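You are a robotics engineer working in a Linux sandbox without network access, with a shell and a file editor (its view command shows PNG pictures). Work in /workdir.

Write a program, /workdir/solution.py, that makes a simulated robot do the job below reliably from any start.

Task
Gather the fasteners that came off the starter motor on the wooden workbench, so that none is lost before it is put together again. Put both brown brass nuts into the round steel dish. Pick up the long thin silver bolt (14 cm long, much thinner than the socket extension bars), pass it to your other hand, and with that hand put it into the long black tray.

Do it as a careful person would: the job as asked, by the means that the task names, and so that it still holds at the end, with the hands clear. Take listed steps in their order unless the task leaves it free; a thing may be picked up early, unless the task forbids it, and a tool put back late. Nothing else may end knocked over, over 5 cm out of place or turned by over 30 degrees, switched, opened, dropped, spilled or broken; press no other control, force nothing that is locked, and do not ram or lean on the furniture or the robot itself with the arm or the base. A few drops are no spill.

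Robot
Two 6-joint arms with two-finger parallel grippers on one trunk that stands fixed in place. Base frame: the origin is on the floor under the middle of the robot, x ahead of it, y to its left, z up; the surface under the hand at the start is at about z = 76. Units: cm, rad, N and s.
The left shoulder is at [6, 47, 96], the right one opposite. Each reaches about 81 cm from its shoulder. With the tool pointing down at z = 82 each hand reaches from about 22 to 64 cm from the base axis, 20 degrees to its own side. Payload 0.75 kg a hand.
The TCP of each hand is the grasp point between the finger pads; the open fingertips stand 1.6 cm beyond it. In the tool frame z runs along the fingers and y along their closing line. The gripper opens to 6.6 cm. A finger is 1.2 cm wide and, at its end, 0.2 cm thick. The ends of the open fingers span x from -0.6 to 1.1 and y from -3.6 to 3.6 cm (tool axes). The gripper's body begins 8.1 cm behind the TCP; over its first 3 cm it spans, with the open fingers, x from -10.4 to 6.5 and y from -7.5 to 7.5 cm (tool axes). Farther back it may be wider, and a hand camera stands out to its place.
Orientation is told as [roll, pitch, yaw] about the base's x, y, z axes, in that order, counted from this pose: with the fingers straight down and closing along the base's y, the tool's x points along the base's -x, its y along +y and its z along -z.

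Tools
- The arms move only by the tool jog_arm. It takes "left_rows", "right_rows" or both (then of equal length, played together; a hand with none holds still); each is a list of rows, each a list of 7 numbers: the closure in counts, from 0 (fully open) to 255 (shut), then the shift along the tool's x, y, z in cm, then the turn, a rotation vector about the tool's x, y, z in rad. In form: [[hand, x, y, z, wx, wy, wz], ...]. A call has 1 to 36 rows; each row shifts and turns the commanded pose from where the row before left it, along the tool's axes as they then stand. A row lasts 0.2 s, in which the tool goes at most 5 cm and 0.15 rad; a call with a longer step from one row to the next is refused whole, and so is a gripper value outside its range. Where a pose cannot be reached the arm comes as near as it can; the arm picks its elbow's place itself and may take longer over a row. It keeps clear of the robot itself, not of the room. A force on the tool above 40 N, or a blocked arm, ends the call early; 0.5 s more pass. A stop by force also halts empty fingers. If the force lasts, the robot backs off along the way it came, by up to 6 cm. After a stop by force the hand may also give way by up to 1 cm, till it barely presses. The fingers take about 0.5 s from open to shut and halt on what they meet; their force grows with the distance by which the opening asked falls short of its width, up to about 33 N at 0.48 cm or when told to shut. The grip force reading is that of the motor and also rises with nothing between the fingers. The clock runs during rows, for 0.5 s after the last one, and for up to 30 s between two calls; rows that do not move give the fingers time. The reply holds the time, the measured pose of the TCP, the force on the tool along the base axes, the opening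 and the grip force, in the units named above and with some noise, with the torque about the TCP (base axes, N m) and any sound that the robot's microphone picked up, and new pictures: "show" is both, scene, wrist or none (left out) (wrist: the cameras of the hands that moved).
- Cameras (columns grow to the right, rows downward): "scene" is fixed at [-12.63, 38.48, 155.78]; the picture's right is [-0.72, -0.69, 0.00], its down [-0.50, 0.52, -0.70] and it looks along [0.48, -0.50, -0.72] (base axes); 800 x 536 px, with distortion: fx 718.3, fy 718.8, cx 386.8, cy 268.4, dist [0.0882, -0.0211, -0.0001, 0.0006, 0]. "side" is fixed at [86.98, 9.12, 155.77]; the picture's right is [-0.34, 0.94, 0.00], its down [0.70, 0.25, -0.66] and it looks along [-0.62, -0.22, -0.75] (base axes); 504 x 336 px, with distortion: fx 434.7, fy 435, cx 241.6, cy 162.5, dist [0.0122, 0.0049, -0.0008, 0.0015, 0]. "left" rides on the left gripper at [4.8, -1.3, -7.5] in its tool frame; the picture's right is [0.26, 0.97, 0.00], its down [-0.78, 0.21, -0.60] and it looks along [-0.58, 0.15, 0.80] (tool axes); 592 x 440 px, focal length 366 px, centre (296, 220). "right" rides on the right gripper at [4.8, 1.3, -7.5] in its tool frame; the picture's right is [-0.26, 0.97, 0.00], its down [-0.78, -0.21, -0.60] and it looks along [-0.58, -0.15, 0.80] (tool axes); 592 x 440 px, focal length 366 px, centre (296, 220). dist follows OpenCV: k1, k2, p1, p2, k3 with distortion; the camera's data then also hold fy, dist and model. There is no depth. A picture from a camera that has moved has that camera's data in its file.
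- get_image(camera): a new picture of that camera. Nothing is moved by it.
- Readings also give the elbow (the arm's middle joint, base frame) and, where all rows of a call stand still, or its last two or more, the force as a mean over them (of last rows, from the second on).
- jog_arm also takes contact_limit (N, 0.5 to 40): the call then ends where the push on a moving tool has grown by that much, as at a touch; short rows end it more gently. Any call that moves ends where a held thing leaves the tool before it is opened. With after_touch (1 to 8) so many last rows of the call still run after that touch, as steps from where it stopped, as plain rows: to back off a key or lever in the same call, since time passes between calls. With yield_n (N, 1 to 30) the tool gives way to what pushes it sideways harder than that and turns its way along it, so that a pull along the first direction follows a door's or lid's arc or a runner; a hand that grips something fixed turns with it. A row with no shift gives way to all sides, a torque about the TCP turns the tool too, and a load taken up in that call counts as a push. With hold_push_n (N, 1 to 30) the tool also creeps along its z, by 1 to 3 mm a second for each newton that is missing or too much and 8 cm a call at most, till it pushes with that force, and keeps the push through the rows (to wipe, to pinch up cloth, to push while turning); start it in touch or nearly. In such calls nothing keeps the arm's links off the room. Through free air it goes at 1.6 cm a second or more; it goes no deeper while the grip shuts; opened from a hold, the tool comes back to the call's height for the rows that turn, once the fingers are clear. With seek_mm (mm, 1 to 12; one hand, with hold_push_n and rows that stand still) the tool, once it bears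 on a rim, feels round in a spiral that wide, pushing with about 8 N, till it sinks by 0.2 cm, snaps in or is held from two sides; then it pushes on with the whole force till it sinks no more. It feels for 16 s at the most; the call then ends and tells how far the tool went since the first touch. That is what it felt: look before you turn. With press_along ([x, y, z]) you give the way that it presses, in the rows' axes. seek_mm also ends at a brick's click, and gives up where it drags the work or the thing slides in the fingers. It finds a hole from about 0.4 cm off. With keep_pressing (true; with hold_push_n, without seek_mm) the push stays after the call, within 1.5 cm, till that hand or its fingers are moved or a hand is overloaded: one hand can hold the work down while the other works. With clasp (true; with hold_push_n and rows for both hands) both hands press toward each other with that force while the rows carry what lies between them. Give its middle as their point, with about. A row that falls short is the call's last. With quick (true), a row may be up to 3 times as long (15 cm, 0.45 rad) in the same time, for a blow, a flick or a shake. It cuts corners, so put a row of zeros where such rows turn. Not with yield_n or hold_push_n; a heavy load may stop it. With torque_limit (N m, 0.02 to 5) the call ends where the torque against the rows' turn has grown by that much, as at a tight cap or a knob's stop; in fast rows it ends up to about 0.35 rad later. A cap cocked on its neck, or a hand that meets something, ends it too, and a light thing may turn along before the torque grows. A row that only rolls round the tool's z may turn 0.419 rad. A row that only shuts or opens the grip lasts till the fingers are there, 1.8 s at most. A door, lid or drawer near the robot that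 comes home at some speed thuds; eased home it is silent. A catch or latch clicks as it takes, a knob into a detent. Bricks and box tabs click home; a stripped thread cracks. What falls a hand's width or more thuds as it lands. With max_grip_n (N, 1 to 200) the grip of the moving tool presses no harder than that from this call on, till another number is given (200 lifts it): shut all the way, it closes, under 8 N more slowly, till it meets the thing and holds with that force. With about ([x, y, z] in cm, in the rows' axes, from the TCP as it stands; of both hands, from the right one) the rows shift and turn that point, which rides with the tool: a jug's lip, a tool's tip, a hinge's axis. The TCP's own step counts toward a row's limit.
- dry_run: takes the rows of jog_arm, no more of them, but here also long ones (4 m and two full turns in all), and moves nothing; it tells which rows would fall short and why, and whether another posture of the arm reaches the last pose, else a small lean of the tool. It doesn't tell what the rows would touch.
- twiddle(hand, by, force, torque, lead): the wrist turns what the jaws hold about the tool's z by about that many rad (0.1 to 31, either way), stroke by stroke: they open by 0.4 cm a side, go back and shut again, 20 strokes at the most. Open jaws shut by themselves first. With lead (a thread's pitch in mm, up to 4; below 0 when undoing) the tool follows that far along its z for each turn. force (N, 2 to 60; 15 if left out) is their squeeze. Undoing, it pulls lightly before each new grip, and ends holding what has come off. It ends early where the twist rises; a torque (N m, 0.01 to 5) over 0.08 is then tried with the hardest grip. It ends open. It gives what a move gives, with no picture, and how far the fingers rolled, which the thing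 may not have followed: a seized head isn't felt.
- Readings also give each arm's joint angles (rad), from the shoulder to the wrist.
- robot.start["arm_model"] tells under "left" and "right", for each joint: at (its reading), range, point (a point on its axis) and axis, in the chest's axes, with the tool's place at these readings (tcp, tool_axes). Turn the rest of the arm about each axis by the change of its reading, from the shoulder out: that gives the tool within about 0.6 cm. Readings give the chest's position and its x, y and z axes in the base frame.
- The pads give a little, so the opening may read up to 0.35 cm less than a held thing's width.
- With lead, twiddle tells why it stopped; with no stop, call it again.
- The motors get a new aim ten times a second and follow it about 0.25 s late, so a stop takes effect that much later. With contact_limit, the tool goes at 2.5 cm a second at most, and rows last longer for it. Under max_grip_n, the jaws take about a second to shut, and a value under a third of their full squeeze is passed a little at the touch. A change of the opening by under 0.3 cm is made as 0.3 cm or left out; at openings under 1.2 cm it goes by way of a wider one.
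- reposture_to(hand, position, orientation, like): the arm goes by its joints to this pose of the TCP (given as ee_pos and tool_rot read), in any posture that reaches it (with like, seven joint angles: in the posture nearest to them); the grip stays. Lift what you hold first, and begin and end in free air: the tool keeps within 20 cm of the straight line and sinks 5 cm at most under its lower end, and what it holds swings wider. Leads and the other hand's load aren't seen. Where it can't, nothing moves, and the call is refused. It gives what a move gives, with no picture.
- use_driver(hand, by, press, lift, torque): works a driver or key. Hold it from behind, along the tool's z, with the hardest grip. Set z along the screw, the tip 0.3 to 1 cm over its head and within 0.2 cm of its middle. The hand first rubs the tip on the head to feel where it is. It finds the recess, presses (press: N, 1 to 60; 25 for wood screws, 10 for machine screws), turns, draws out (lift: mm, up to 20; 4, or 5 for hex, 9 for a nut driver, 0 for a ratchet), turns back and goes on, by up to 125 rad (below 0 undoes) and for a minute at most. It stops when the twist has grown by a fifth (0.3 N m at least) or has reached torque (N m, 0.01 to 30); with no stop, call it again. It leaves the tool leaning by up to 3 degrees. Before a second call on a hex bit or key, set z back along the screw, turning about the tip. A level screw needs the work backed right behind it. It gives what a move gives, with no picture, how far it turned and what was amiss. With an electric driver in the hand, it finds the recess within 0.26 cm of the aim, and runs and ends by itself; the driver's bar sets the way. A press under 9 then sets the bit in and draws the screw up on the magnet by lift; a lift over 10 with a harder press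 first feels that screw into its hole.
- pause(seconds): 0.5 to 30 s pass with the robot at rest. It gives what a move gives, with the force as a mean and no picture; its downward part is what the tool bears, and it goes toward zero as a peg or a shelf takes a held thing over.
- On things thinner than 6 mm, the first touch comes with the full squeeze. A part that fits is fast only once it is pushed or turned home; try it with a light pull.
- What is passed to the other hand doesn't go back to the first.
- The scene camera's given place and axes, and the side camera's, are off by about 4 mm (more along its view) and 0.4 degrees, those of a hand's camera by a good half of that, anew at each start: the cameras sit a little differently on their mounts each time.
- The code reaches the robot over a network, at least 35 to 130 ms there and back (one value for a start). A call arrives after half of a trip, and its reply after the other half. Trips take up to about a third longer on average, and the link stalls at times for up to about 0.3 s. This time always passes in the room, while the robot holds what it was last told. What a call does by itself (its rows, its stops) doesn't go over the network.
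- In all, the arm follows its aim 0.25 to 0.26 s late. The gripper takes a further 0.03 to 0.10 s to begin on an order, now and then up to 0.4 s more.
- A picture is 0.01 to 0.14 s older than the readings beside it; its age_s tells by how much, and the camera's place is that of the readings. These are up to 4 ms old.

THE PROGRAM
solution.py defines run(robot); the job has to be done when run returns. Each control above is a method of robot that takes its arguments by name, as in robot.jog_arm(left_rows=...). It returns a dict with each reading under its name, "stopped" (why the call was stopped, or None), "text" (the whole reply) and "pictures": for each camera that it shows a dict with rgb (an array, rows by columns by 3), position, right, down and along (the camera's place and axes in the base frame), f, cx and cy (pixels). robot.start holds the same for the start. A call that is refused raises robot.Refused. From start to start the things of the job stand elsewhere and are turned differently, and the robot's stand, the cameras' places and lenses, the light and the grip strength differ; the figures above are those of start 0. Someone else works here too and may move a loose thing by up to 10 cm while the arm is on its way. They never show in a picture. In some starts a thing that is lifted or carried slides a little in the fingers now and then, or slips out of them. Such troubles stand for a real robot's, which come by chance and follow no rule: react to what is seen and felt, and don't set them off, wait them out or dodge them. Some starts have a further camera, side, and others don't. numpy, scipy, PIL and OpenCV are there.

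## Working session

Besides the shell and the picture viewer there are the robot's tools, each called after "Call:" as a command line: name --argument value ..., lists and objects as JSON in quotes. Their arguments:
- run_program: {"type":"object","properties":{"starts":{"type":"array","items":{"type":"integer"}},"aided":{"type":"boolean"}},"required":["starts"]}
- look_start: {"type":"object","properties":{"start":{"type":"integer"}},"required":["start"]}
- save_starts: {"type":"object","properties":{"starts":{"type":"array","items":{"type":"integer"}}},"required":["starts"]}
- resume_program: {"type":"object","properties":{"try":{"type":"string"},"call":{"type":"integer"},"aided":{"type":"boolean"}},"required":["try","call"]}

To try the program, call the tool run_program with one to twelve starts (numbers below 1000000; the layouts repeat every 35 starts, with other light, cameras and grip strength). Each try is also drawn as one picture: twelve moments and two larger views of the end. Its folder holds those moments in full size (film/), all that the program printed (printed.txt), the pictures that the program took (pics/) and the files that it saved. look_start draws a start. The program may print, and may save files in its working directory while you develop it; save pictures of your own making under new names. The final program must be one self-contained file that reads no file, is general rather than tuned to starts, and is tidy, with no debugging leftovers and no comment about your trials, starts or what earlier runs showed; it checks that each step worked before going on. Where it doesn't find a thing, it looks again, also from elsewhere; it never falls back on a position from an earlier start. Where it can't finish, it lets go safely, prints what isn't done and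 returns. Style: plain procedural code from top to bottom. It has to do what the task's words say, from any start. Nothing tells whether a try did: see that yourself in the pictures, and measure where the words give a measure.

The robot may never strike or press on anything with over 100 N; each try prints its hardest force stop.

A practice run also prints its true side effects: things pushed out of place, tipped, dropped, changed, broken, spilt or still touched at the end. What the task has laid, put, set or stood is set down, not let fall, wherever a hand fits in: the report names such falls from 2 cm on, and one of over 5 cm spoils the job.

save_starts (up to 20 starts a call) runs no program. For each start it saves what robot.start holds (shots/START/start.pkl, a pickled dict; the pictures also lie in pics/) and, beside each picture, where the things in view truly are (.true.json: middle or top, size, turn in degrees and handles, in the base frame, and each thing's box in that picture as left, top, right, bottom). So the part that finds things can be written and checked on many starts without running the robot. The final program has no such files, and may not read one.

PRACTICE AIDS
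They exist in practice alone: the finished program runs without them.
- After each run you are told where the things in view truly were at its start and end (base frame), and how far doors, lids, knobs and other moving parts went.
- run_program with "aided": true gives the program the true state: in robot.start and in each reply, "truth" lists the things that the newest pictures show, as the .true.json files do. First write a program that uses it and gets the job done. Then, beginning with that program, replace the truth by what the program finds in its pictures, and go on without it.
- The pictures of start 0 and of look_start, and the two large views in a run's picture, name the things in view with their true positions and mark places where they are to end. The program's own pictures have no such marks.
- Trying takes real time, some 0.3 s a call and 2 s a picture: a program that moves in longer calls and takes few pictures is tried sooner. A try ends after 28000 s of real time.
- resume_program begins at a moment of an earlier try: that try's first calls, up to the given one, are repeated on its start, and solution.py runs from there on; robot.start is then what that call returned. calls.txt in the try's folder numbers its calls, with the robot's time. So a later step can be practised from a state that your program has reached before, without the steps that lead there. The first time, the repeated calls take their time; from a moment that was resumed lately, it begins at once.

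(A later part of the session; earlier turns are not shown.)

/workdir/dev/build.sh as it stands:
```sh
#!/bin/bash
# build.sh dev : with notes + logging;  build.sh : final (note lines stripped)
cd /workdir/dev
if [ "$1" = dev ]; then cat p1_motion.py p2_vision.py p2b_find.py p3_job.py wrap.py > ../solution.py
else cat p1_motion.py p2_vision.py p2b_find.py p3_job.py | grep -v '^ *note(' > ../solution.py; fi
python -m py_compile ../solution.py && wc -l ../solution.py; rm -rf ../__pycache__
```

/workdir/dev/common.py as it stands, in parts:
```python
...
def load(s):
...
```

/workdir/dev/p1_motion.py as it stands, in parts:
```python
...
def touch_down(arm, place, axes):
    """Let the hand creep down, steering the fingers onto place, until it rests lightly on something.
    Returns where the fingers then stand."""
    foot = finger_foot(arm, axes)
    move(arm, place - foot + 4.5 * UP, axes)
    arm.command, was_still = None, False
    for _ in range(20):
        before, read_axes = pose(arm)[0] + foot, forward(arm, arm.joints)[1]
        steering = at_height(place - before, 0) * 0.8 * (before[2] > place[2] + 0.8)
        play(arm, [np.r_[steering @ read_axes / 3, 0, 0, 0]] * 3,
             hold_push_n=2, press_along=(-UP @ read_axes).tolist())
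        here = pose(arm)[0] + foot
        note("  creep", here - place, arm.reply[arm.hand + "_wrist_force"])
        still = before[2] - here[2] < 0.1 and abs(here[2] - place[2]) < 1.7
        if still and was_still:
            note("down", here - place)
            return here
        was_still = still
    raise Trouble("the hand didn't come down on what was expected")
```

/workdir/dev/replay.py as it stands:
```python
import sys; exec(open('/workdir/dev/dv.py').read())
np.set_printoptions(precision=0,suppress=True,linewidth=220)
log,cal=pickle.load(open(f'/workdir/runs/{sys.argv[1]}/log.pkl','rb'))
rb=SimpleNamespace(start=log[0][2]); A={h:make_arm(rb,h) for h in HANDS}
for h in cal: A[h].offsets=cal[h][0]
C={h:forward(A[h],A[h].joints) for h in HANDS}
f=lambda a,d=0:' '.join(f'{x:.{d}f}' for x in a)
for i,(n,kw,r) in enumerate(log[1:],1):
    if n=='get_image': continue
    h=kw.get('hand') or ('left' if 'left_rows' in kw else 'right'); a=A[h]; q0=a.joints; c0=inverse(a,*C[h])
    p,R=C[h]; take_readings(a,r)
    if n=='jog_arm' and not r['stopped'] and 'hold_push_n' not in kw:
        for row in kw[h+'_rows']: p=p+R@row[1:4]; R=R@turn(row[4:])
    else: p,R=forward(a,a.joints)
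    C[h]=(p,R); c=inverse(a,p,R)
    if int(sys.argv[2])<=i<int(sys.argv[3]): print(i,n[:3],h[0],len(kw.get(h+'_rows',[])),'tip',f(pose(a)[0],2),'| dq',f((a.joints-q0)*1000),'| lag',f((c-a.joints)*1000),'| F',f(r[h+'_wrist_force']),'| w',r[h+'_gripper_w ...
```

Call:
run_program --starts '[52,56]'

```text
start 52: the program ran to its end; ended at 261 s after 200 calls; force stops 0; side effects: none; picture: runs/013_start52/film.png
truly, at the start (base frame, cm): terminal nut middle [35.3, 14.3, 76.3], turned -84.0 degrees; steel parts dish middle [43.2, -12.3, 78.1], turned -102.0 degrees; terminal nut middle [46.0, 12.0, 76.3], turned -4.0 degrees; 5 mm through bolt middle [40.0, -1.0, 76.3], turned -90.0 degrees; black tray top [40.1, -39.2, 76.4], turned 175.0 degrees; pinion middle [58.2, 8.9, 81.4], turned to 0.0 degrees (shut 0.0, open 360.0); starter motor middle [67.7, 2.6, 79.6], turned -117.0 degrees; parts tray middle [40.1, -39.2, 78.8], turned 175.0 degrees; left case latch middle [55.8, -31.7, 76.5], turned to 0.0 degrees (shut -90.0, open 0.0)
truly, at the end (base frame, cm): terminal nut middle [45.1, -14.0, 77.7], turned -130.0 degrees; steel parts dish middle [43.2, -12.3, 78.1], turned -102.0 degrees; terminal nut middle [42.6, -11.2, 77.7], turned -62.0 degrees; 5 mm through bolt middle [40.4, -39.7, 76.7], turned 84.0 degrees; black tray top [40.1, -39.3, 76.4], turned 175.0 degrees; parts tray middle [40.1, -39.3, 78.8], turned 175.0 degrees; right case latch middle [55.8, -51.0, 76.5], turned to 0.0 degrees (shut -90.0, open 0.0); left case latch middle [55.8, -31.7, 76.5], turned to 0.0 degrees (shut -90.0, open 0.0); swivel adapter's drive middle [62.0, -32.5, 78.0], turned to 0.0 degrees (shut -40.0, open 40.0); swivel block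 middle [62.0, -31.5, 78.0], turned to -0.0 degrees (shut -40.0, open 40.0); swivel adapter middle [62.0, -30.6, 78.0], turned -180.0 degrees
truly, parts that move: pinion turns from 0 (shut) to 360 (open) degrees: 0 at the start, 0 to 0 on the way, 0 at the end; left case latch turns from -90 (shut) to 0 (open) degrees: 0 at the start, 0 to 0 on the way, 0 at the end; right case latch turns from -90 (shut) to 0 (open) degrees: 0 at the start, 0 to 0 on the way, 0 at the end; swivel adapter's drive turns from -40 (shut) to 40 (open) degrees: 0 at the start, 0 to 0 on the way, 0 at the end; swivel block turns from -40 (shut) to 40 (open) degrees: -0 at the start, -0 to -0 on the way, -0 at the end; tee bar head slides from -49 (shut) to 49 (open) mm: -0 at the start, -0 to -0 on the way, -0 at the end
Done: both nuts are in the dish and the bolt is in the tray.

start 56: the program ran to its end; ended at 339 s after 234 calls; force stops 0; side effects: none; picture: runs/013_start56/film.png
truly, at the start (base frame, cm): terminal nut middle [36.6, 10.7, 76.3], turned -69.0 degrees; steel parts dish middle [45.2, -10.9, 78.1], turned -84.0 degrees; terminal nut middle [42.3, 11.9, 76.3], turned 12.0 degrees; 5 mm through bolt middle [40.0, -1.0, 76.3], turned -90.0 degrees; black tray top [33.9, -35.8, 76.4], turned 98.0 degrees; parts tray middle [33.9, -35.8, 78.8], turned 98.0 degrees; left case latch middle [55.8, -31.7, 76.5], turned to 0.0 degrees (shut -90.0, open 0.0); swivel adapter middle [62.0, -30.6, 78.0], turned -180.0 degrees; swivel block middle [62.0, -31.5, 78.0], turned to -0.0 degrees (shut -40.0, open 40.0); swivel adapter's drive middle [62.0, -32.5, 78.0], turned to 0.0 degrees (shut -40.0, open 40.0); tee bar head middle [64.5, -35.4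, 77.9], slid to -0.0 (shut -4.9, open 4.9); sliding tee bar middle [64.8, -35.4, 78.0], turned 180.0 degrees; long extension bar middle [66.8, -36.8, 78.0], turned 0.0 degrees; right case latch middle [55.8, -51.0, 76.5], turned to 0.0 degrees (shut -90.0, open 0.0); ratchet reversing lever middle [70.2, -31.8, 78.7], turned to -25.0 degrees (shut -25.0, open 0.0); drive adapter middle [69.7, -26.5, 76.9], turned -112.0 degrees
truly, at the end (base frame, cm): terminal nut middle [45.8, -12.3, 77.7], turned -105.0 degrees; steel parts dish middle [45.2, -10.9, 78.1], turned -84.0 degrees; terminal nut middle [42.5, -12.6, 77.7], turned -164.0 degrees; 5 mm through bolt middle [32.9, -35.8, 76.7], turned -173.0 degrees; black tray top [33.6, -35.8, 76.4], turned 98.0 degrees; parts tray middle [33.6, -35.8, 78.8], turned 98.0 degrees; right case latch middle [55.8, -51.0, 76.5], turned to 0.0 degrees (shut -90.0, open 0.0); left case latch middle [55.8, -31.7, 76.5], turned to 0.0 degrees (shut -90.0, open 0.0); swivel adapter's drive middle [62.0, -32.5, 78.0], turned to 0.0 degrees (shut -40.0, open 40.0); swivel block middle [62.0, -31.5, 78.0], turned to -0.0 degrees (shut -40.0, open 40.0); swivel adapter middle [62.0, -30.6, 78.0], turned -180.0 degrees; tee bar head middle [64.5, -35.4, 77.9], slid to -0.0 (shut -4.9, open 4.9); sliding tee bar middle [64.8, -35.4, 78.0], turned 180.0 degrees
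truly, parts that move: left case latch turns from -90 (shut) to 0 (open) degrees: 0 at the start, 0 to 0 on the way, 0 at the end; swivel block turns from -40 (shut) to 40 (open) degrees: -0 at the start, -0 to -0 on the way, -0 at the end; swivel adapter's drive turns from -40 (shut) to 40 (open) degrees: 0 at the start, 0 to 0 on the way, 0 at the end; tee bar head slides from -49 (shut) to 49 (open) mm: -0 at the start, -0 to -0 on the way, -0 at the end; right case latch turns from -90 (shut) to 0 (open) degrees: 0 at the start, 0 to 0 on the way, 0 at the end; ratchet reversing lever turns from -25 (shut) to 0 (open) degrees: -25 at the start, -25 to -25 on the way, -25 at the end; pinion turns from 0 (shut) to 360 (open) degrees: 0 at the start, 0 to 0 on the way, 0 at the end
Starting over: stopped in row 4 (right hand): the held thing left the tool; the commanded pose is now the measured one
Done: both nuts are in the dish and the bolt is in the tray.
```

```bash
cd /workdir; cat > dev/sum.sh <<'E'
#!/bin/bash
for r in "$@"; do echo == $r; grep -v -E " (cal|nut|set|held|creep|down|confirm) " $r/out.txt | cut -c1-150 | sed 's/ 76.00//g; s/ 76.30//g; s/; the commanded.*//'; done
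E
chmod +x dev/sum.sh; dev/sum.sh runs/013_*; grep creep runs/013_start52/out.txt | head -40 | cut -c1-70; grep -h held runs/013_*/out.txt
```

```text
== runs/013_start52
23 survey dish [43.17 -11.70] tray [39.90 -39.27] 3.07 nuts [[34.83 14.68] [45.66 12.54]] in [] bolt [[32.95 -0.69] [46.
23 put_nut right [34.83 14.68] 8.16 0.01
40 touch 76.35 off [-0.42 0.10 0.00]
54 touch 76.36 off [0.07 -0.06 0.00]
55 grip 1.36
59 place 0.01 [45.20 -13.20 77.40] [15.00 0.00]
82 put_nut left [45.66 12.54] 0.01 8.83
103 touch 76.37 off [0.04 -0.07 0.00]
104 grip 1.22
108 place 9.59 [42.43 -10.31 77.40] [-60.00 30.00]
128 bolt [33.25 -0.67 47.25 -0.49] [False True] 14.31 plan 1.38 [36.25 -0.63] [0.74 5.00] -0.14
144 grip 0.32 [0.08 -0.08 0.65]
155 pass [33.17 1.69 85.18] [37.97 1.69 85.36] [1.00 -0.02 0.01] 2.80
158 pass at [-0.07 0.02 -0.79]
159 grip 0.32
== runs/013_start56
23 survey dish [44.30 -11.53] tray [32.97 -35.93] 1.70 nuts [[35.92 9.99] [41.65 11.10]] in [] bolt [[32.15 -1.69] [46.1
23 put_nut right [35.92 9.99] 4.54 0.01
40 touch 75.92 off [0.29 0.07 0.00]
41 grip 1.23
45 place 0.01 [45.40 -12.69 77.40] [15.00 0.00]
64 put_nut right [41.65 11.10] 8.22 0.01
82 touch 75.87 off [0.32 0.00 0.00]
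83 grip 1.20
115 survey dish [44.33 -11.53] tray [32.43 -36.07] 1.71 nuts [[33.77 12.05]] in [[45.04 -12.75 77.70]] bolt [[32.25 -1.74] [46
115 put_nut right [33.77 12.05] 5.23 0.01
132 touch 75.96 off [0.08 -0.02 0.00]
133 grip 1.20
137 place 0.01 [42.04 -12.87 77.40] [15.00 0.00]
162 bolt [32.35 -1.64 46.35 -1.79] [False True] 14.00 plan 1.45 [35.35 -1.67] [-0.61 5.00] -0.14
177 grip 0.33 [0.05 -0.03 0.38]
188 pass [33.19 1.93 85.41] [38.00 2.41 86.01] [1.00 0.00 -0.02] 4.05
191 pass at [-0.11 0.13 -0.93]
192 grip 0.33
32   creep [0.26 0.36 4.14] [1.30 1.60 5.70]
33   creep [0.17 0.11 3.52] [2.20 5.20 5.20]
34   creep [0.12 -0.02 2.81] [3.80 7.50 4.60]
35   creep [0.12 -0.03 2.00] [2.60 4.70 4.90]
36   creep [-0.02 -0.11 1.08] [0.70 -1.40 6.10]
37   creep [-0.07 -0.15 0.35] [-8.40 -22.50 10.00]
38   creep [-0.07 -0.13 0.35] [-6.50 -15.80 7.90]
39   creep [-0.06 -0.10 0.35] [-7.40 -20.10 9.50]
43   creep [-0.06 -0.22 4.31] [0.50 -0.20 -1.30]
44   creep [0.10 0.20 4.92] [-7.90 -22.00 3.50]
45   creep [0.20 0.52 5.03] [2.30 5.10 5.10]
46   creep [0.04 0.12 4.09] [4.00 8.00 4.50]
47   creep [-0.01 0.11 3.58] [2.60 6.80 4.80]
48   creep [-0.07 -0.02 2.77] [1.40 4.20 5.60]
49   creep [-0.09 -0.02 1.92] [2.40 3.30 4.20]
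50   creep [-0.16 -0.08 1.07] [-1.10 -4.80 5.80]
51   creep [-0.24 -0.19 -0.00] [-9.10 -21.80 8.20]
52   creep [-0.15 -0.09 0.01] [-8.40 -21.90 8.30]
53   creep [-0.13 -0.06 0.01] [-9.30 -20.20 7.70]
63   creep [-0.05 -0.16 4.44] [2.90 2.70 -2.80]
64   creep [0.12 -0.03 4.45] [-3.80 -3.30 -1.00]
65   creep [0.34 0.13 4.48] [3.10 2.90 2.40]
66   creep [0.23 0.09 4.04] [11.90 9.00 1.80]
67   creep [0.04 -0.06 3.60] [12.00 8.20 0.70]
68   creep [0.12 0.07 3.51] [8.10 6.80 4.00]
69   creep [0.05 0.09 3.32] [7.80 3.90 4.40]
70   creep [0.09 0.13 3.11] [6.00 4.60 5.00]
71   creep [-0.03 0.06 2.72] [3.40 3.10 5.50]
72   creep [-0.02 0.05 2.34] [4.30 4.50 5.90]
73   creep [-0.04 0.04 1.91] [5.00 4.30 5.10]
74   creep [-0.07 0.00 1.52] [4.60 3.20 6.20]
75   creep [-0.14 -0.05 0.93] [-3.80 -3.20 6.60]
76   creep [-0.13 -0.05 0.93] [-7.60 -5.50 7.80]
77   creep [-0.11 -0.04 0.93] [-16.20 -12.70 6.90]
92   creep [0.15 0.09 3.96] [-11.10 10.10 3.30]
93   creep [0.20 -0.19 3.68] [1.00 0.50 5.80]
94   creep [0.12 -0.14 3.26] [5.00 -2.90 6.60]
95   creep [-0.01 -0.06 2.82] [4.50 -2.80 5.30]
96   creep [-0.08 0.01 2.33] [0.40 -1.60 5.30]
97   creep [-0.07 0.00 1.95] [0.60 -0.30 4.60]
151 held [[[34.17 1.84 85.18 42.98 1.74 85.18] [False True]]]
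155 held [[[34.97 1.89 85.18 42.98 1.83 85.18] [False True]]]
85 TROUBLE stopped in row 4 (right hand): the held thing left the tool; the commanded pose is now the measured one
184 held [[[34.59 2.81 85.41 44.19 2.72 85.41] [False True]]]
188 held [[[35.59 3.10 85.41 44.29 2.94 85.41] [False True]]]
```

```bash
cd /workdir && python dev/replay.py 013_start56 81 89; python dev/replay.py 012_start96 110 116;  python - <<'E'
import pickle,numpy as np
for r,i in (('013_start56',85),('012_start96',113)):
    log,cal=pickle.load(open(f'/workdir/runs/{r}/log.pkl','rb'))
    print(log[i][2]['text'].split('chest axes')[1][40:400]); print([k for k in log[i][2] if 'left' not in k and 'right' not in k])
E
grep -n "82 " runs/013_start56/calls.txt | head -2; ls runs/013_start56/pics | tr '\n' ' ' | sed 's/[0-9]*_[a-z]*.json//g'
```

```text
81 jog r 3 tip 42.11 11.28 76.20 | dq 0 0 0 0 0 0 | lag 0 0 -0 0 0 -0 | F 0 -0 8 | w 2.97 
82 jog r 1 tip 42.11 11.28 76.20 | dq 0 0 0 0 0 0 | lag 0 0 -0 0 0 -0 | F 0 -1 9 | w 2.97 
83 jog r 4 tip 41.73 11.51 76.20 | dq 9 -0 0 -21 0 24 | lag -9 0 -0 21 -0 -24 | F -6 -9 8 | w 1.2 
84 rep r 0 tip 41.74 11.51 76.20 | dq 0 0 -0 -5 0 6 | lag 0 0 -0 0 0 0 | F -2 -2 8 | w 1.2 
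85 jog r 4 tip 41.71 11.57 83.46 | dq -0 -127 -13 2 143 -6 | lag 0 0 0 0 0 0 | F -2 -6 -1 | w 0.0 STOP
86 jog l 2 tip 26.43 40.96 101.38 | dq 7 -13 8 0 4 0 | lag 0 -8 -7 2 3 -2 | F 1 -1 0 | w 6.6 
87 jog r 2 tip 41.71 11.57 83.47 | dq 0 -0 -0 0 0 -0 | lag 0 0 0 -0 -0 0 | F -3 -6 -0 | w 0.0 
88 jog l 4 tip 26.43 40.96 101.39 | dq 0 -0 -0 -0 0 0 | lag 0 -8 -7 2 2 -2 | F 0 0 0 | w 6.6 
110 jog l 4 tip 36.13 -5.11 76.13 | dq -0 -0 0 -0 0 2 | lag 0 -0 0 0 -0 0 | F 3 -7 8 | w 2.04 
111 jog l 4 tip 36.12 -5.05 76.04 | dq 0 0 3 1 -2 -1 | lag -0 -0 -3 -1 2 1 | F 1 -1 4 | w 0.32 
112 rep l 0 tip 36.13 -5.06 76.02 | dq -1 1 0 3 -1 -2 | lag 0 0 0 0 -0 0 | F -1 4 8 | w 0.32 
113 jog l 5 tip 35.96 -4.66 82.93 | dq -0 -102 -51 -35 173 64 | lag 0 0 0 0 -0 -0 | F -1 3 -1 | w 0.0 STOP
114 jog l 2 tip 35.96 -4.67 82.93 | dq -0 0 -1 -0 0 0 | lag 0 -0 1 0 -0 -0 | F -1 4 -1 | w 0.0 
115 jog r 2 tip 26.96 -42.00 101.04 | dq -2 -6 -8 -1 3 2 | lag 1 -12 -8 -1 4 2 | F -2 1 -2 | w 6.56 
0, 0.0, 1.0]]
stopped in row 4 (right hand): the held thing left the tool; the commanded pose is now the measured one
['stopped', 'text', 'time_s', 'chest position', 'chest axes', 'pictures']
0, 0.0, 1.0]]
stopped in row 5 (left hand): the held thing left the tool; the commanded pose is now the measured one
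['stopped', 'text', 'time_s', 'chest position', 'chest axes', 'pictures']
82:82 115.7 s jog_arm
182:182 261.4 s jog_arm
 000_left.png  000_right.png  000_scene.png  000_side.png  006_left.png  008_left.png  011_left.png  013_left.png  019_right.png  021_right.png  024_right.png  026_right.png  029_right.png  033_right.png  050_right.png  056_right.png  079_right.png  083_right.png  102_right.png  117_left.png  120_left.png  122_left.png  124_left.png  129_right.png  132_right.png  134_right.png  136_right.png  139_right.png  141_right.png  145_right.png  160_right.png  166_right.png  188_right.png  194_left.png  218_right.png  222_right.png  235_right.png  264_right.png  268_right.png 
```

```bash
cd /workdir && sed -i 's/    for _ in range(20):/    for _ in range(30):/' dev/p1_motion.py && dev/build.sh dev
```

```text
1152 ../solution.py
```

Call:
run_program --starts '[100,101,102,103,104,106,107,108]'

```text
start 100: the program ran to its end; ended at 262 s after 199 calls; force stops 0; side effects: none; picture: runs/014_start100/film.png
truly, at the start (base frame, cm): terminal nut middle [51.8, 24.1, 76.3], turned -37.0 degrees; steel parts dish middle [39.0, 3.0, 78.1], turned 174.0 degrees; terminal nut middle [44.9, 18.4, 76.3], turned 160.0 degrees; 5 mm through bolt middle [40.0, 14.0, 76.3], turned -90.0 degrees; black tray top [38.6, -19.7, 76.4], turned 19.0 degrees; parts tray middle [38.6, -19.7, 78.8], turned 19.0 degrees; left case latch middle [55.8, -16.7, 76.5], turned to 0.0 degrees (shut -90.0, open 0.0); pinion middle [58.2, 23.9, 81.4], turned to 0.0 degrees (shut 0.0, open 360.0); swivel adapter middle [62.0, -15.6, 78.0], turned -180.0 degrees; swivel block middle [62.0, -16.5, 78.0], turned to -0.0 degrees (shut -40.0, open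 40.0); swivel adapter's drive middle [62.0, -17.5, 78.0], turned to 0.0 degrees (shut -40.0, open 40.0); tee bar head middle [64.5, -20.4, 77.9], slid to -0.0 (shut -4.9, open 4.9); sliding tee bar middle [64.8, -20.4, 78.0], turned 180.0 degrees; starter motor middle [67.7, 17.6, 79.6], turned -117.0 degrees; long extension bar middle [66.8, -21.8, 78.0], turned 0.0 degrees; drive adapter middle [69.7, -11.5, 76.9], turned -112.0 degrees
truly, at the end (base frame, cm): terminal nut middle [39.6, 4.6, 77.7], turned -31.0 degrees; steel parts dish middle [39.1, 3.2, 78.1], turned 173.0 degrees; terminal nut middle [36.2, 4.8, 77.7], turned 150.0 degrees; 5 mm through bolt middle [39.5, -19.8, 76.7], turned 108.0 degrees; black tray top [38.6, -20.0, 76.4], turned 19.0 degrees; parts tray middle [38.6, -20.0, 78.8], turned 19.0 degrees; right case latch middle [55.8, -36.0, 76.5], turned to 0.0 degrees (shut -90.0, open 0.0); pinion middle [58.2, 23.9, 81.4], turned to 0.0 degrees (shut 0.0, open 360.0)
truly, parts that move: left case latch turns from -90 (shut) to 0 (open) degrees: 0 at the start, 0 to 0 on the way, 0 at the end; pinion turns from 0 (shut) to 360 (open) degrees: 0 at the start, 0 to 0 on the way, 0 at the end; swivel block turns from -40 (shut) to 40 (open) degrees: -0 at the start, -0 to -0 on the way, -0 at the end; swivel adapter's drive turns from -40 (shut) to 40 (open) degrees: 0 at the start, 0 to 0 on the way, 0 at the end; tee bar head slides from -49 (shut) to 49 (open) mm: -0 at the start, -0 to -0 on the way, -0 at the end; right case latch turns from -90 (shut) to 0 (open) degrees: 0 at the start, 0 to 0 on the way, 0 at the end; ratchet reversing lever turns from -25 (shut) to 0 (open) degrees: -25 at the start, -25 to -25 on the way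, -25 at the end
Done: both nuts are in the dish and the bolt is in the tray.

start 101: the program ran to its end; ended at 280 s after 216 calls; force stops 0; side effects: none; picture: runs/014_start101/film.png
truly, at the start (base frame, cm): terminal nut middle [44.9, 32.1, 76.3], turned 128.0 degrees; steel parts dish middle [37.1, 1.7, 78.1], turned -15.0 degrees; terminal nut middle [50.8, 19.6, 76.3], turned -11.0 degrees; 5 mm through bolt middle [40.0, 14.0, 76.3], turned -90.0 degrees; black tray top [41.4, -24.1, 76.4], turned 177.0 degrees; pinion middle [58.2, 23.9, 81.4], turned to 0.0 degrees (shut 0.0, open 360.0); parts tray middle [41.4, -24.1, 78.8], turned 177.0 degrees; starter motor middle [67.7, 17.6, 79.6], turned -117.0 degrees; left case latch middle [55.8, -16.7, 76.5], turned to 0.0 degrees (shut -90.0, open 0.0); swivel adapter middle [62.0, -15.6, 78.0], turned -180.0 degrees; swivel block middle [62.0, -16.5, 78.0], turned to -0.0 degrees (shut -40.0, open 40.0); swivel adapter's drive middle [62.0, -17.5, 78.0], turned to 0.0 degrees (shut -40.0, open 40.0)
truly, at the end (base frame, cm): terminal nut middle [34.1, 3.4, 77.7], turned 90.0 degrees; steel parts dish middle [37.1, 1.7, 78.1], turned -15.0 degrees; terminal nut middle [36.9, 4.8, 77.7], turned -46.0 degrees; 5 mm through bolt middle [41.8, -24.4, 76.7], turned 86.0 degrees; black tray top [41.4, -24.1, 76.4], turned 177.0 degrees; parts tray middle [41.4, -24.1, 78.8], turned 177.0 degrees; right case latch middle [55.8, -36.0, 76.5], turned to 0.0 degrees (shut -90.0, open 0.0); pinion middle [58.2, 23.9, 81.4], turned to 0.0 degrees (shut 0.0, open 360.0)
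truly, parts that move: pinion turns from 0 (shut) to 360 (open) degrees: 0 at the start, 0 to 0 on the way, 0 at the end; left case latch turns from -90 (shut) to 0 (open) degrees: 0 at the start, 0 to 0 on the way, 0 at the end; swivel block turns from -40 (shut) to 40 (open) degrees: -0 at the start, -0 to -0 on the way, -0 at the end; swivel adapter's drive turns from -40 (shut) to 40 (open) degrees: 0 at the start, 0 to 0 on the way, 0 at the end; right case latch turns from -90 (shut) to 0 (open) degrees: 0 at the start, 0 to 0 on the way, 0 at the end; tee bar head slides from -49 (shut) to 49 (open) mm: -0 at the start, -0 to -0 on the way, -0 at the end; ratchet reversing lever turns from -25 (shut) to 0 (open) degrees: -25 at the start, -25 to -25 on the way, -25 at the end
Done: both nuts are in the dish and the bolt is in the tray.

start 102: the program ran to its end; ended at 277 s after 209 calls; force stops 0; side effects: none; picture: runs/014_start102/film.png
truly, at the start (base frame, cm): terminal nut middle [43.2, 32.1, 76.3], turned -106.0 degrees; steel parts dish middle [39.5, 2.0, 78.1], turned 67.0 degrees; terminal nut middle [34.4, 19.4, 76.3], turned -31.0 degrees; 5 mm through bolt middle [40.0, 14.0, 76.3], turned -90.0 degrees; black tray top [39.9, -25.6, 76.4], turned -108.0 degrees; parts tray middle [39.9, -25.6, 78.8], turned -108.0 degrees; left case latch middle [55.8, -16.7, 76.5], turned to 0.0 degrees (shut -90.0, open 0.0); swivel adapter middle [62.0, -15.6, 78.0], turned -180.0 degrees; swivel block middle [62.0, -16.5, 78.0], turned to -0.0 degrees (shut -40.0, open 40.0); swivel adapter's drive middle [62.0, -17.5, 78.0], turned to 0.0 degrees (shut -40.0, open 40.0); pinion middle [58.2, 23.9, 81.4], turned to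 0.0 degrees (shut 0.0, open 360.0); tee bar head middle [64.5, -20.4, 77.9], slid to -0.0 (shut -4.9, open 4.9); sliding tee bar middle [64.8, -20.4, 78.0], turned 180.0 degrees; drive adapter middle [69.7, -11.5, 76.9], turned -112.0 degrees; starter motor middle [67.7, 17.6, 79.6], turned -117.0 degrees; black hex key middle [69.0, 5.7, 76.2], turned 2.0 degrees
truly, at the end (base frame, cm): terminal nut middle [37.2, 3.8, 77.7], turned -150.0 degrees; steel parts dish middle [39.5, 2.0, 78.1], turned 67.0 degrees; terminal nut middle [40.1, 5.3, 77.7], turned -44.0 degrees; 5 mm through bolt middle [39.9, -25.8, 76.7], turned 161.0 degrees; black tray top [40.1, -25.7, 76.4], turned -108.0 degrees; parts tray middle [40.1, -25.7, 78.8], turned -108.0 degrees; right case latch middle [55.8, -36.0, 76.5], turned to 0.0 degrees (shut -90.0, open 0.0); pinion middle [58.2, 23.9, 81.4], turned to 0.0 degrees (shut 0.0, open 360.0)
truly, parts that move: left case latch turns from -90 (shut) to 0 (open) degrees: 0 at the start, 0 to 0 on the way, 0 at the end; swivel block turns from -40 (shut) to 40 (open) degrees: -0 at the start, -0 to -0 on the way, -0 at the end; swivel adapter's drive turns from -40 (shut) to 40 (open) degrees: 0 at the start, 0 to 0 on the way, 0 at the end; pinion turns from 0 (shut) to 360 (open) degrees: 0 at the start, 0 to 0 on the way, 0 at the end; tee bar head slides from -49 (shut) to 49 (open) mm: -0 at the start, -0 to -0 on the way, -0 at the end; right case latch turns from -90 (shut) to 0 (open) degrees: 0 at the start, 0 to 0 on the way, 0 at the end; ratchet reversing lever turns from -25 (shut) to 0 (open) degrees: -25 at the start, -25 to -25 on the way, -25 at the end
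Done: both nuts are in the dish and the bolt is in the tray.

start 103: the program ran to its end; ended at 259 s after 191 calls; force stops 0; side effects: none; picture: runs/014_start103/film.png
truly, at the start (base frame, cm): terminal nut middle [37.0, 14.1, 76.3], turned -44.0 degrees; steel parts dish middle [44.8, -6.6, 78.1], turned 92.0 degrees; terminal nut middle [49.9, 17.9, 76.3], turned -51.0 degrees; 5 mm through bolt middle [40.0, 4.0, 76.3], turned -90.0 degrees; black tray top [41.7, -31.0, 76.4], turned 81.0 degrees; parts tray middle [41.7, -31.0, 78.8], turned 81.0 degrees; pinion middle [58.2, 13.9, 81.4], turned to 0.0 degrees (shut 0.0, open 360.0); left case latch middle [55.8, -26.7, 76.5], turned to 0.0 degrees (shut -90.0, open 0.0); swivel adapter middle [62.0, -25.6, 78.0], turned -180.0 degrees; swivel block middle [62.0, -26.5, 78.0], turned to -0.0 degrees (shut -40.0, open 40.0); swivel adapter's drive middle [62.0, -27.5, 78.0], turned to 0.0 degrees (shut -40.0, open 40.0)
truly, at the end (base frame, cm): terminal nut middle [47.8, -5.3, 77.7], turned -33.0 degrees; steel parts dish middle [44.8, -6.5, 78.1], turned 93.0 degrees; terminal nut middle [43.9, -5.2, 77.7], turned -105.0 degrees; 5 mm through bolt middle [41.7, -31.0, 76.7], turned 169.0 degrees; black tray top [41.5, -31.0, 76.4], turned 81.0 degrees; parts tray middle [41.5, -31.0, 78.8], turned 81.0 degrees; right case latch middle [55.8, -46.0, 76.5], turned to 0.0 degrees (shut -90.0, open 0.0); left case latch middle [55.8, -26.7, 76.5], turned to 0.0 degrees (shut -90.0, open 0.0); swivel adapter's drive middle [62.0, -27.5, 78.0], turned to 0.0 degrees (shut -40.0, open 40.0); swivel block middle [62.0, -26.5, 78.0], turned to -0.0 degrees (shut -40.0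, open 40.0)
truly, parts that move: pinion turns from 0 (shut) to 360 (open) degrees: 0 at the start, 0 to 0 on the way, 0 at the end; left case latch turns from -90 (shut) to 0 (open) degrees: 0 at the start, 0 to 0 on the way, 0 at the end; swivel block turns from -40 (shut) to 40 (open) degrees: -0 at the start, -0 to -0 on the way, -0 at the end; swivel adapter's drive turns from -40 (shut) to 40 (open) degrees: 0 at the start, 0 to 0 on the way, 0 at the end; right case latch turns from -90 (shut) to 0 (open) degrees: 0 at the start, 0 to 0 on the way, 0 at the end; tee bar head slides from -49 (shut) to 49 (open) mm: -0 at the start, -0 to -0 on the way, -0 at the end
Done: both nuts are in the dish and the bolt is in the tray.

start 104: the program ran to its end; ended at 253 s after 191 calls; force stops 0; side effects: none; picture: runs/014_start104/film.png
truly, at the start (base frame, cm): terminal nut middle [32.7, 17.1, 76.3], turned 126.0 degrees; steel parts dish middle [41.8, 1.6, 78.1], turned -153.0 degrees; terminal nut middle [51.1, 14.6, 76.3], turned 91.0 degrees; 5 mm through bolt middle [40.0, 14.0, 76.3], turned -90.0 degrees; black tray top [40.9, -26.6, 76.4], turned -34.0 degrees; parts tray middle [40.9, -26.6, 78.8], turned -34.0 degrees; left case latch middle [55.8, -16.7, 76.5], turned to 0.0 degrees (shut -90.0, open 0.0); pinion middle [58.2, 23.9, 81.4], turned to 0.0 degrees (shut 0.0, open 360.0)
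truly, at the end (base frame, cm): terminal nut middle [40.7, 4.5, 77.7], turned 150.0 degrees; steel parts dish middle [41.8, 1.6, 78.1], turned -153.0 degrees; terminal nut middle [39.2, 1.8, 77.7], turned 91.0 degrees; 5 mm through bolt middle [40.7, -26.8, 76.7], turned 54.0 degrees; black tray top [40.9, -26.7, 76.4], turned -34.0 degrees; parts tray middle [40.9, -26.7, 78.8], turned -34.0 degrees; right case latch middle [55.8, -36.0, 76.5], turned to 0.0 degrees (shut -90.0, open 0.0); pinion middle [58.2, 23.9, 81.4], turned to 0.0 degrees (shut 0.0, open 360.0)
truly, parts that move: left case latch turns from -90 (shut) to 0 (open) degrees: 0 at the start, 0 to 0 on the way, 0 at the end; pinion turns from 0 (shut) to 360 (open) degrees: 0 at the start, 0 to 0 on the way, 0 at the end; right case latch turns from -90 (shut) to 0 (open) degrees: 0 at the start, 0 to 0 on the way, 0 at the end; swivel block turns from -40 (shut) to 40 (open) degrees: -0 at the start, -0 to -0 on the way, -0 at the end; swivel adapter's drive turns from -40 (shut) to 40 (open) degrees: 0 at the start, 0 to 0 on the way, 0 at the end; tee bar head slides from -49 (shut) to 49 (open) mm: -0 at the start, -0 to -0 on the way, -0 at the end; ratchet reversing lever turns from -25 (shut) to 0 (open) degrees: -25 at the start, -25 to -25 on the way, -25 at the end
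Done: both nuts are in the dish and the bolt is in the tray.

start 106: the program ran to its end; ended at 318 s after 234 calls; force stops 0; side effects: none; picture: runs/014_start106/film.png
truly, at the start (base frame, cm): terminal nut middle [36.2, 16.6, 76.3], turned 92.0 degrees; steel parts dish middle [39.2, -11.4, 78.1], turned -4.0 degrees; terminal nut middle [45.5, 9.3, 76.3], turned 82.0 degrees; 5 mm through bolt middle [40.0, 4.0, 76.3], turned -90.0 degrees; black tray top [37.1, -39.3, 76.4], turned 70.0 degrees; pinion middle [58.2, 13.9, 81.4], turned to 0.0 degrees (shut 0.0, open 360.0); parts tray middle [37.1, -39.3, 78.8], turned 70.0 degrees; starter motor middle [67.7, 7.6, 79.6], turned -117.0 degrees; left case latch middle [55.8, -26.7, 76.5], turned to 0.0 degrees (shut -90.0, open 0.0); swivel adapter middle [62.0, -25.6, 78.0], turned -180.0 degrees; swivel block middle [62.0, -26.5, 78.0], turned to -0.0 degrees (shut -40.0, open 40.0); swivel adapter's drive middle [62.0, -27.5, 78.0], turned to 0.0 degrees (shut -40.0, open 40.0)
truly, at the end (base frame, cm): terminal nut middle [38.3, -10.3, 77.7], turned 61.0 degrees; steel parts dish middle [39.2, -11.4, 78.1], turned -3.0 degrees; terminal nut middle [36.2, -13.0, 77.7], turned 53.0 degrees; 5 mm through bolt middle [37.1, -39.4, 76.7], turned 158.0 degrees; black tray top [37.1, -39.3, 76.4], turned 70.0 degrees; parts tray middle [37.1, -39.3, 78.8], turned 70.0 degrees; right case latch middle [55.8, -46.0, 76.5], turned to 0.0 degrees (shut -90.0, open 0.0); left case latch middle [55.8, -26.7, 76.5], turned to 0.0 degrees (shut -90.0, open 0.0); swivel adapter's drive middle [62.0, -27.5, 78.0], turned to 0.0 degrees (shut -40.0, open 40.0)
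truly, parts that move: pinion turns from 0 (shut) to 360 (open) degrees: 0 at the start, 0 to 0 on the way, 0 at the end; left case latch turns from -90 (shut) to 0 (open) degrees: 0 at the start, 0 to 0 on the way, 0 at the end; swivel block turns from -40 (shut) to 40 (open) degrees: -0 at the start, -0 to -0 on the way, -0 at the end; swivel adapter's drive turns from -40 (shut) to 40 (open) degrees: 0 at the start, 0 to 0 on the way, 0 at the end; right case latch turns from -90 (shut) to 0 (open) degrees: 0 at the start, 0 to 0 on the way, 0 at the end; tee bar head slides from -49 (shut) to 49 (open) mm: -0 at the start, -0 to -0 on the way, -0 at the end
Starting over: the nut isn't where it was
Done: both nuts are in the dish and the bolt is in the tray.

start 107: the program ran to its end; ended at 335 s after 249 calls; force stops 0; side effects: none; picture: runs/014_start107/film.png
truly, at the start (base frame, cm): terminal nut middle [40.9, 16.4, 76.3], turned 106.0 degrees; steel parts dish middle [41.9, -7.5, 78.1], turned 90.0 degrees; terminal nut middle [50.8, 14.9, 76.3], turned 147.0 degrees; 5 mm through bolt middle [40.0, 4.0, 76.3], turned -90.0 degrees; black tray top [43.2, -35.5, 76.4], turned 134.0 degrees; parts tray middle [43.2, -35.5, 78.8], turned 134.0 degrees; pinion middle [58.2, 13.9, 81.4], turned to 0.0 degrees (shut 0.0, open 360.0); left case latch middle [55.8, -26.7, 76.5], turned to 0.0 degrees (shut -90.0, open 0.0); swivel adapter middle [62.0, -25.6, 78.0], turned -180.0 degrees; swivel adapter's drive middle [62.0, -27.5, 78.0], turned to 0.0 degrees (shut -40.0, open 40.0); starter motor middle [67.7, 7.6, 79.6], turned -117.0 degrees
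truly, at the end (base frame, cm): terminal nut middle [40.4, -5.0, 77.7], turned 60.0 degrees; steel parts dish middle [41.9, -7.5, 78.1], turned 90.0 degrees; terminal nut middle [41.2, -8.9, 77.7], turned 120.0 degrees; 5 mm through bolt middle [42.9, -35.9, 76.7], turned 43.0 degrees; black tray top [42.8, -35.8, 76.4], turned 134.0 degrees; parts tray middle [42.8, -35.8, 78.8], turned 134.0 degrees; right case latch middle [55.8, -46.0, 76.5], turned to 0.0 degrees (shut -90.0, open 0.0); left case latch middle [55.8, -26.7, 76.5], turned to 0.0 degrees (shut -90.0, open 0.0)
truly, parts that move: pinion turns from 0 (shut) to 360 (open) degrees: 0 at the start, 0 to 0 on the way, 0 at the end; left case latch turns from -90 (shut) to 0 (open) degrees: 0 at the start, 0 to 0 on the way, 0 at the end; swivel adapter's drive turns from -40 (shut) to 40 (open) degrees: 0 at the start, 0 to 0 on the way, 0 at the end; right case latch turns from -90 (shut) to 0 (open) degrees: 0 at the start, 0 to 0 on the way, 0 at the end; swivel block turns from -40 (shut) to 40 (open) degrees: -0 at the start, -0 to -0 on the way, -0 at the end; tee bar head slides from -49 (shut) to 49 (open) mm: -0 at the start, -0 to -0 on the way, -0 at the end; ratchet reversing lever turns from -25 (shut) to 0 (open) degrees: -25 at the start, -25 to -25 on the way, -25 at the end
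Starting over: stopped in row 5 (left hand): the held thing left the tool; the commanded pose is now the measured one
Done: both nuts are in the dish and the bolt is in the tray.

start 108: the program ran to its end; ended at 278 s after 200 calls; force stops 0; side effects: none; picture: runs/014_start108/film.png
truly, at the start (base frame, cm): terminal nut middle [31.2, 8.8, 76.3], turned -155.0 degrees; steel parts dish middle [45.2, 3.1, 78.1], turned -92.0 degrees; terminal nut middle [45.6, 19.3, 76.3], turned -156.0 degrees; 5 mm through bolt middle [40.0, 14.0, 76.3], turned -90.0 degrees; black tray top [33.6, -20.8, 76.4], turned 19.0 degrees; parts tray middle [33.6, -20.8, 78.8], turned 19.0 degrees; left case latch middle [55.8, -16.7, 76.5], turned to 0.0 degrees (shut -90.0, open 0.0); swivel adapter middle [62.0, -15.6, 78.0], turned -180.0 degrees; swivel block middle [62.0, -16.5, 78.0], turned to -0.0 degrees (shut -40.0, open 40.0); swivel adapter's drive middle [62.0, -17.5, 78.0], turned to 0.0 degrees (shut -40.0, open 40.0); tee bar head middle [64.5, -20.4, 77.9], slid to -0.0 (shut -4.9, open 4.9); sliding tee bar middle [64.8, -20.4, 78.0], turned -180.0 degrees; pinion middle [58.2, 23.9, 81.4], turned to 0.0 degrees (shut 0.0, open 360.0); right case latch middle [55.8, -36.0, 76.5], turned to 0.0 degrees (shut -90.0, open 0.0); long extension bar middle [66.8, -21.8, 78.0], turned 0.0 degrees; drive adapter middle [69.7, -11.5, 76.9], turned -112.0 degrees
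truly, at the end (base frame, cm): terminal nut middle [43.4, 5.8, 77.7], turned -149.0 degrees; steel parts dish middle [45.2, 3.1, 78.1], turned -92.0 degrees; terminal nut middle [42.1, 3.1, 77.7], turned -150.0 degrees; 5 mm through bolt middle [33.4, -20.8, 76.7], turned 107.0 degrees; black tray top [33.5, -20.5, 76.4], turned 19.0 degrees; parts tray middle [33.5, -20.5, 78.8], turned 19.0 degrees; right case latch middle [55.8, -36.0, 76.5], turned to 0.0 degrees (shut -90.0, open 0.0); pinion middle [58.2, 23.9, 81.4], turned to 0.0 degrees (shut 0.0, open 360.0)
truly, parts that move: left case latch turns from -90 (shut) to 0 (open) degrees: 0 at the start, 0 to 0 on the way, 0 at the end; swivel block turns from -40 (shut) to 40 (open) degrees: -0 at the start, -0 to -0 on the way, -0 at the end; swivel adapter's drive turns from -40 (shut) to 40 (open) degrees: 0 at the start, 0 to 0 on the way, 0 at the end; tee bar head slides from -49 (shut) to 49 (open) mm: -0 at the start, -0 to -0 on the way, -0 at the end; pinion turns from 0 (shut) to 360 (open) degrees: 0 at the start, 0 to 0 on the way, 0 at the end; right case latch turns from -90 (shut) to 0 (open) degrees: 0 at the start, 0 to 0 on the way, 0 at the end; ratchet reversing lever turns from -25 (shut) to 0 (open) degrees: -25 at the start, -25 to -25 on the way, -25 at the end
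Done: both nuts are in the dish and the bolt is in the tray.
```

```bash
cd /workdir; cp solution.py dev/solution_014.py; dev/sum.sh runs/014_start106 runs/014_start107; grep -h -E " (touch|grip|pass|confirm|scan) " runs/014_start10[0-48]/out.txt | cut -c1-90 | awk '{$1="";print}' | sort | sed 's/place=\[[^]]*\]//; s/ 76.00//' | cut -c1-75 | paste - - 
```

```text
== runs/014_start106
23 survey dish [39.20 -11.27] tray [37.57 -40.07] 1.23 nuts [[36.15 16.68] [45.64 9.33]] in [] bolt [[33.20 4.01] [47.20
23 put_nut left [36.15 16.68] 0.02 5.42
48 touch 76.41 off [-0.15 -0.06 0.00]
49 grip 1.22
53 place 5.31 [38.07 -9.95 77.40] [-60.00 30.00]
98 survey dish [39.03 -11.30] tray [37.57 -40.07] 1.22 nuts [[45.63 9.38]] in [[38.33 -10.40 77.70]] bolt [[33.15 4.05] [47.15
98 put_nut right [45.63 9.38] 9.14 0.01
114 touch 76.53 off [-0.68 -0.00 0.00]
128 touch 76.52 off [0.09 0.03 0.00]
129 grip 1.37
133 place 0.01 [36.14 -12.73 77.40] [30.00 0.00]
162 bolt [47.35 3.99 33.35 4.03] [True False] 14.00 plan 0.23 [36.35 4.02] [-0.19 0.00] 0.00
177 grip 0.30 [0.16 -0.20 0.52]
188 pass [33.25 2.22 85.18] [38.04 2.64 85.66] [1.00 -0.00 0.01] 3.35
191 pass at [0.03 -0.12 -0.89]
192 grip 0.34
== runs/014_start107
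23 survey dish [41.37 -7.33] tray [43.33 -35.43] 2.34 nuts [[50.27 14.87] [40.45 16.36]] in [] bolt [[32.65 3.99] [46.65
23 put_nut left [40.45 16.36] 0.01 3.31
46 touch off [0.08 0.05 0.00]
47 grip 1.21
51 place 3.43 [40.17 -4.67 77.40] [-60.00 20.00]
69 put_nut left [50.27 14.87] 0.17 5.68
89 touch 75.99 off [-0.00 0.15 0.00]
90 grip 1.21
94 place 5.66 [40.93 -8.59 77.40] [-60.00 30.00]
115 bolt [32.75 3.98 46.75 4.00] [False True] 13.90 plan 0.23 [35.75 3.98] [0.09 0.00] 0.00
132 grip 0.31 [0.01 0.10 -0.01]
164 survey dish [41.33 -7.33] tray [43.40 -35.30] 2.33 nuts [] in [[40.74 -8.92 77.70] [39.91 -4.91 77.70]] bolt [[31.51 5.27] [45.4
169 bolt [31.62 5.22 45.60 4.53] [False True] 13.93 plan 0.19 [34.61 5.07] [-2.85 0.00] 0.00
187 grip 0.31 [0.06 0.09 -0.02]
198 pass [33.12 6.10 85.20] [37.94 6.56 85.98] [1.00 -0.01 -0.02] 3.59
202 pass at [-0.12 -0.02 -0.88]
203 grip 0.34
 confirm dish { yaw=0.00 seen=0.21 contrast=0.83} [36.83 2.03 76	 confirm dish { yaw=0.00 seen=0.25 contrast=0.87} [36.30 1.97 7
 confirm dish { yaw=0.00 seen=0.23 contrast=0.82} [38.83 2.97 76	 confirm dish { yaw=0.00 seen=0.25 contrast=0.83} [38.50 3.03 7
 confirm dish { yaw=0.00 seen=0.27 contrast=0.79} [39.53 1.67 76	 confirm dish { yaw=0.00 seen=0.28 contrast=0.73} [40.07 2.07 7
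 confirm dish { yaw=0.00 seen=0.25 contrast=0.76} [41.83 1.50 76	 confirm dish { yaw=0.00 seen=0.26 contrast=0.77} [41.43 1.27 76
 confirm dish { yaw=0.00 seen=0.32 contrast=0.83} [44.10 -6.80	 confirm dish { yaw=0.00 seen=0.39 contrast=0.83} [43.93 -6.80
 confirm dish { yaw=0.00 seen=0.25 contrast=0.82} [44.37 2.37 76	 confirm dish { yaw=0.00 seen=0.25 contrast=0.82} [44.43 2.60 76
 confirm tray { yaw=0.32 seen=0.25 contrast=0.95} [33.17 -21.	 confirm tray { yaw=0.32 seen=0.24 contrast=0.87} [39.17 -20.
 confirm tray { yaw=1.22 seen=0.25 contrast=0.90} [40.27 -25.	 confirm tray { yaw=2.53 seen=0.25 contrast=0.89} [40.53 -27.
 confirm tray { yaw=3.09 seen=0.25 contrast=0.66} [41.40 -24.	 confirm tray { yaw=1.40 seen=0.25 contrast=0.89} [41.73 -31.
 grip 0.29 [-0.02 -0.04 0.26]	 grip 0.29 [0.07 0.29 0.38]
 grip 0.30 [-0.07 -0.03 0.28]	 grip 0.31
 grip 0.31 [-0.01 0.05 0.30]	 grip 0.31 [-0.03 -0.08 0.33]
 grip 0.31 [-0.08 -0.05 0.45]	 grip 0.32
 grip 0.33	 grip 0.34
 grip 0.34	 grip 0.35
 grip 1.19	 grip 1.20
 grip 1.21	 grip 1.21
 grip 1.21	 grip 1.22
 grip 1.22	 grip 1.22
 grip 1.22	 grip 1.22
 grip 1.22	 grip 1.25
 pass [33.05 6.62 85.35] [37.84 6.97 85.76] [1.00 -0.01 0.02] 3.49	 pass [40.86 14.92 85.27] [36.07 15.31 86.04] [1.00 -0.02 -0.00] -3.92
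 pass [40.88 14.92 85.12] [36.08 15.14 85.46] [1.00 0.02 0.01] -3.97	 pass [40.89 14.93 85.24] [36.09 14.83 85.95] [1.00 -0.01 -0.00] -3.99
 pass [40.95 14.83 85.00] [36.17 15.88 85.29] [1.00 -0.02 -0.02] -4.07	 pass [40.96 14.90 85.07] [36.16 15.44 85.29] [1.00 -0.00 -0.01] -3.98
 pass at [-0.08 -0.01 -0.87]	 pass at [-0.08 0.04 -1.02]
 pass at [0.03 0.03 -0.98]	 pass at [0.05 -0.20 -0.75]
 pass at [0.08 -0.04 -0.90]	 pass at [0.09 -0.19 -0.78]
 touch 76.22 off [-0.08 0.07 0.00]	 touch 76.25 off [-0.05 0.02 0.00]
 touch 76.26 off [-0.05 0.04 0.00]	 touch 76.26 off [-0.08 0.04 0.00]
 touch 76.29 off [-0.12 -0.05 0.00]	 touch 76.29 off [-0.18 -0.04 0.00]
 touch 76.31 off [-0.09 -0.07 0.00]	 touch 76.32 off [-0.39 0.13 0.00]
 touch 76.33 off [-0.08 -0.02 0.00]	 touch 76.33 off [-0.08 -0.09 0.00]
 touch 76.34 off [0.01 -0.06 0.00]	 touch 76.37 off [-0.21 -0.00 0.00]
 touch 76.37 off [0.00 -0.03 0.00]	
```

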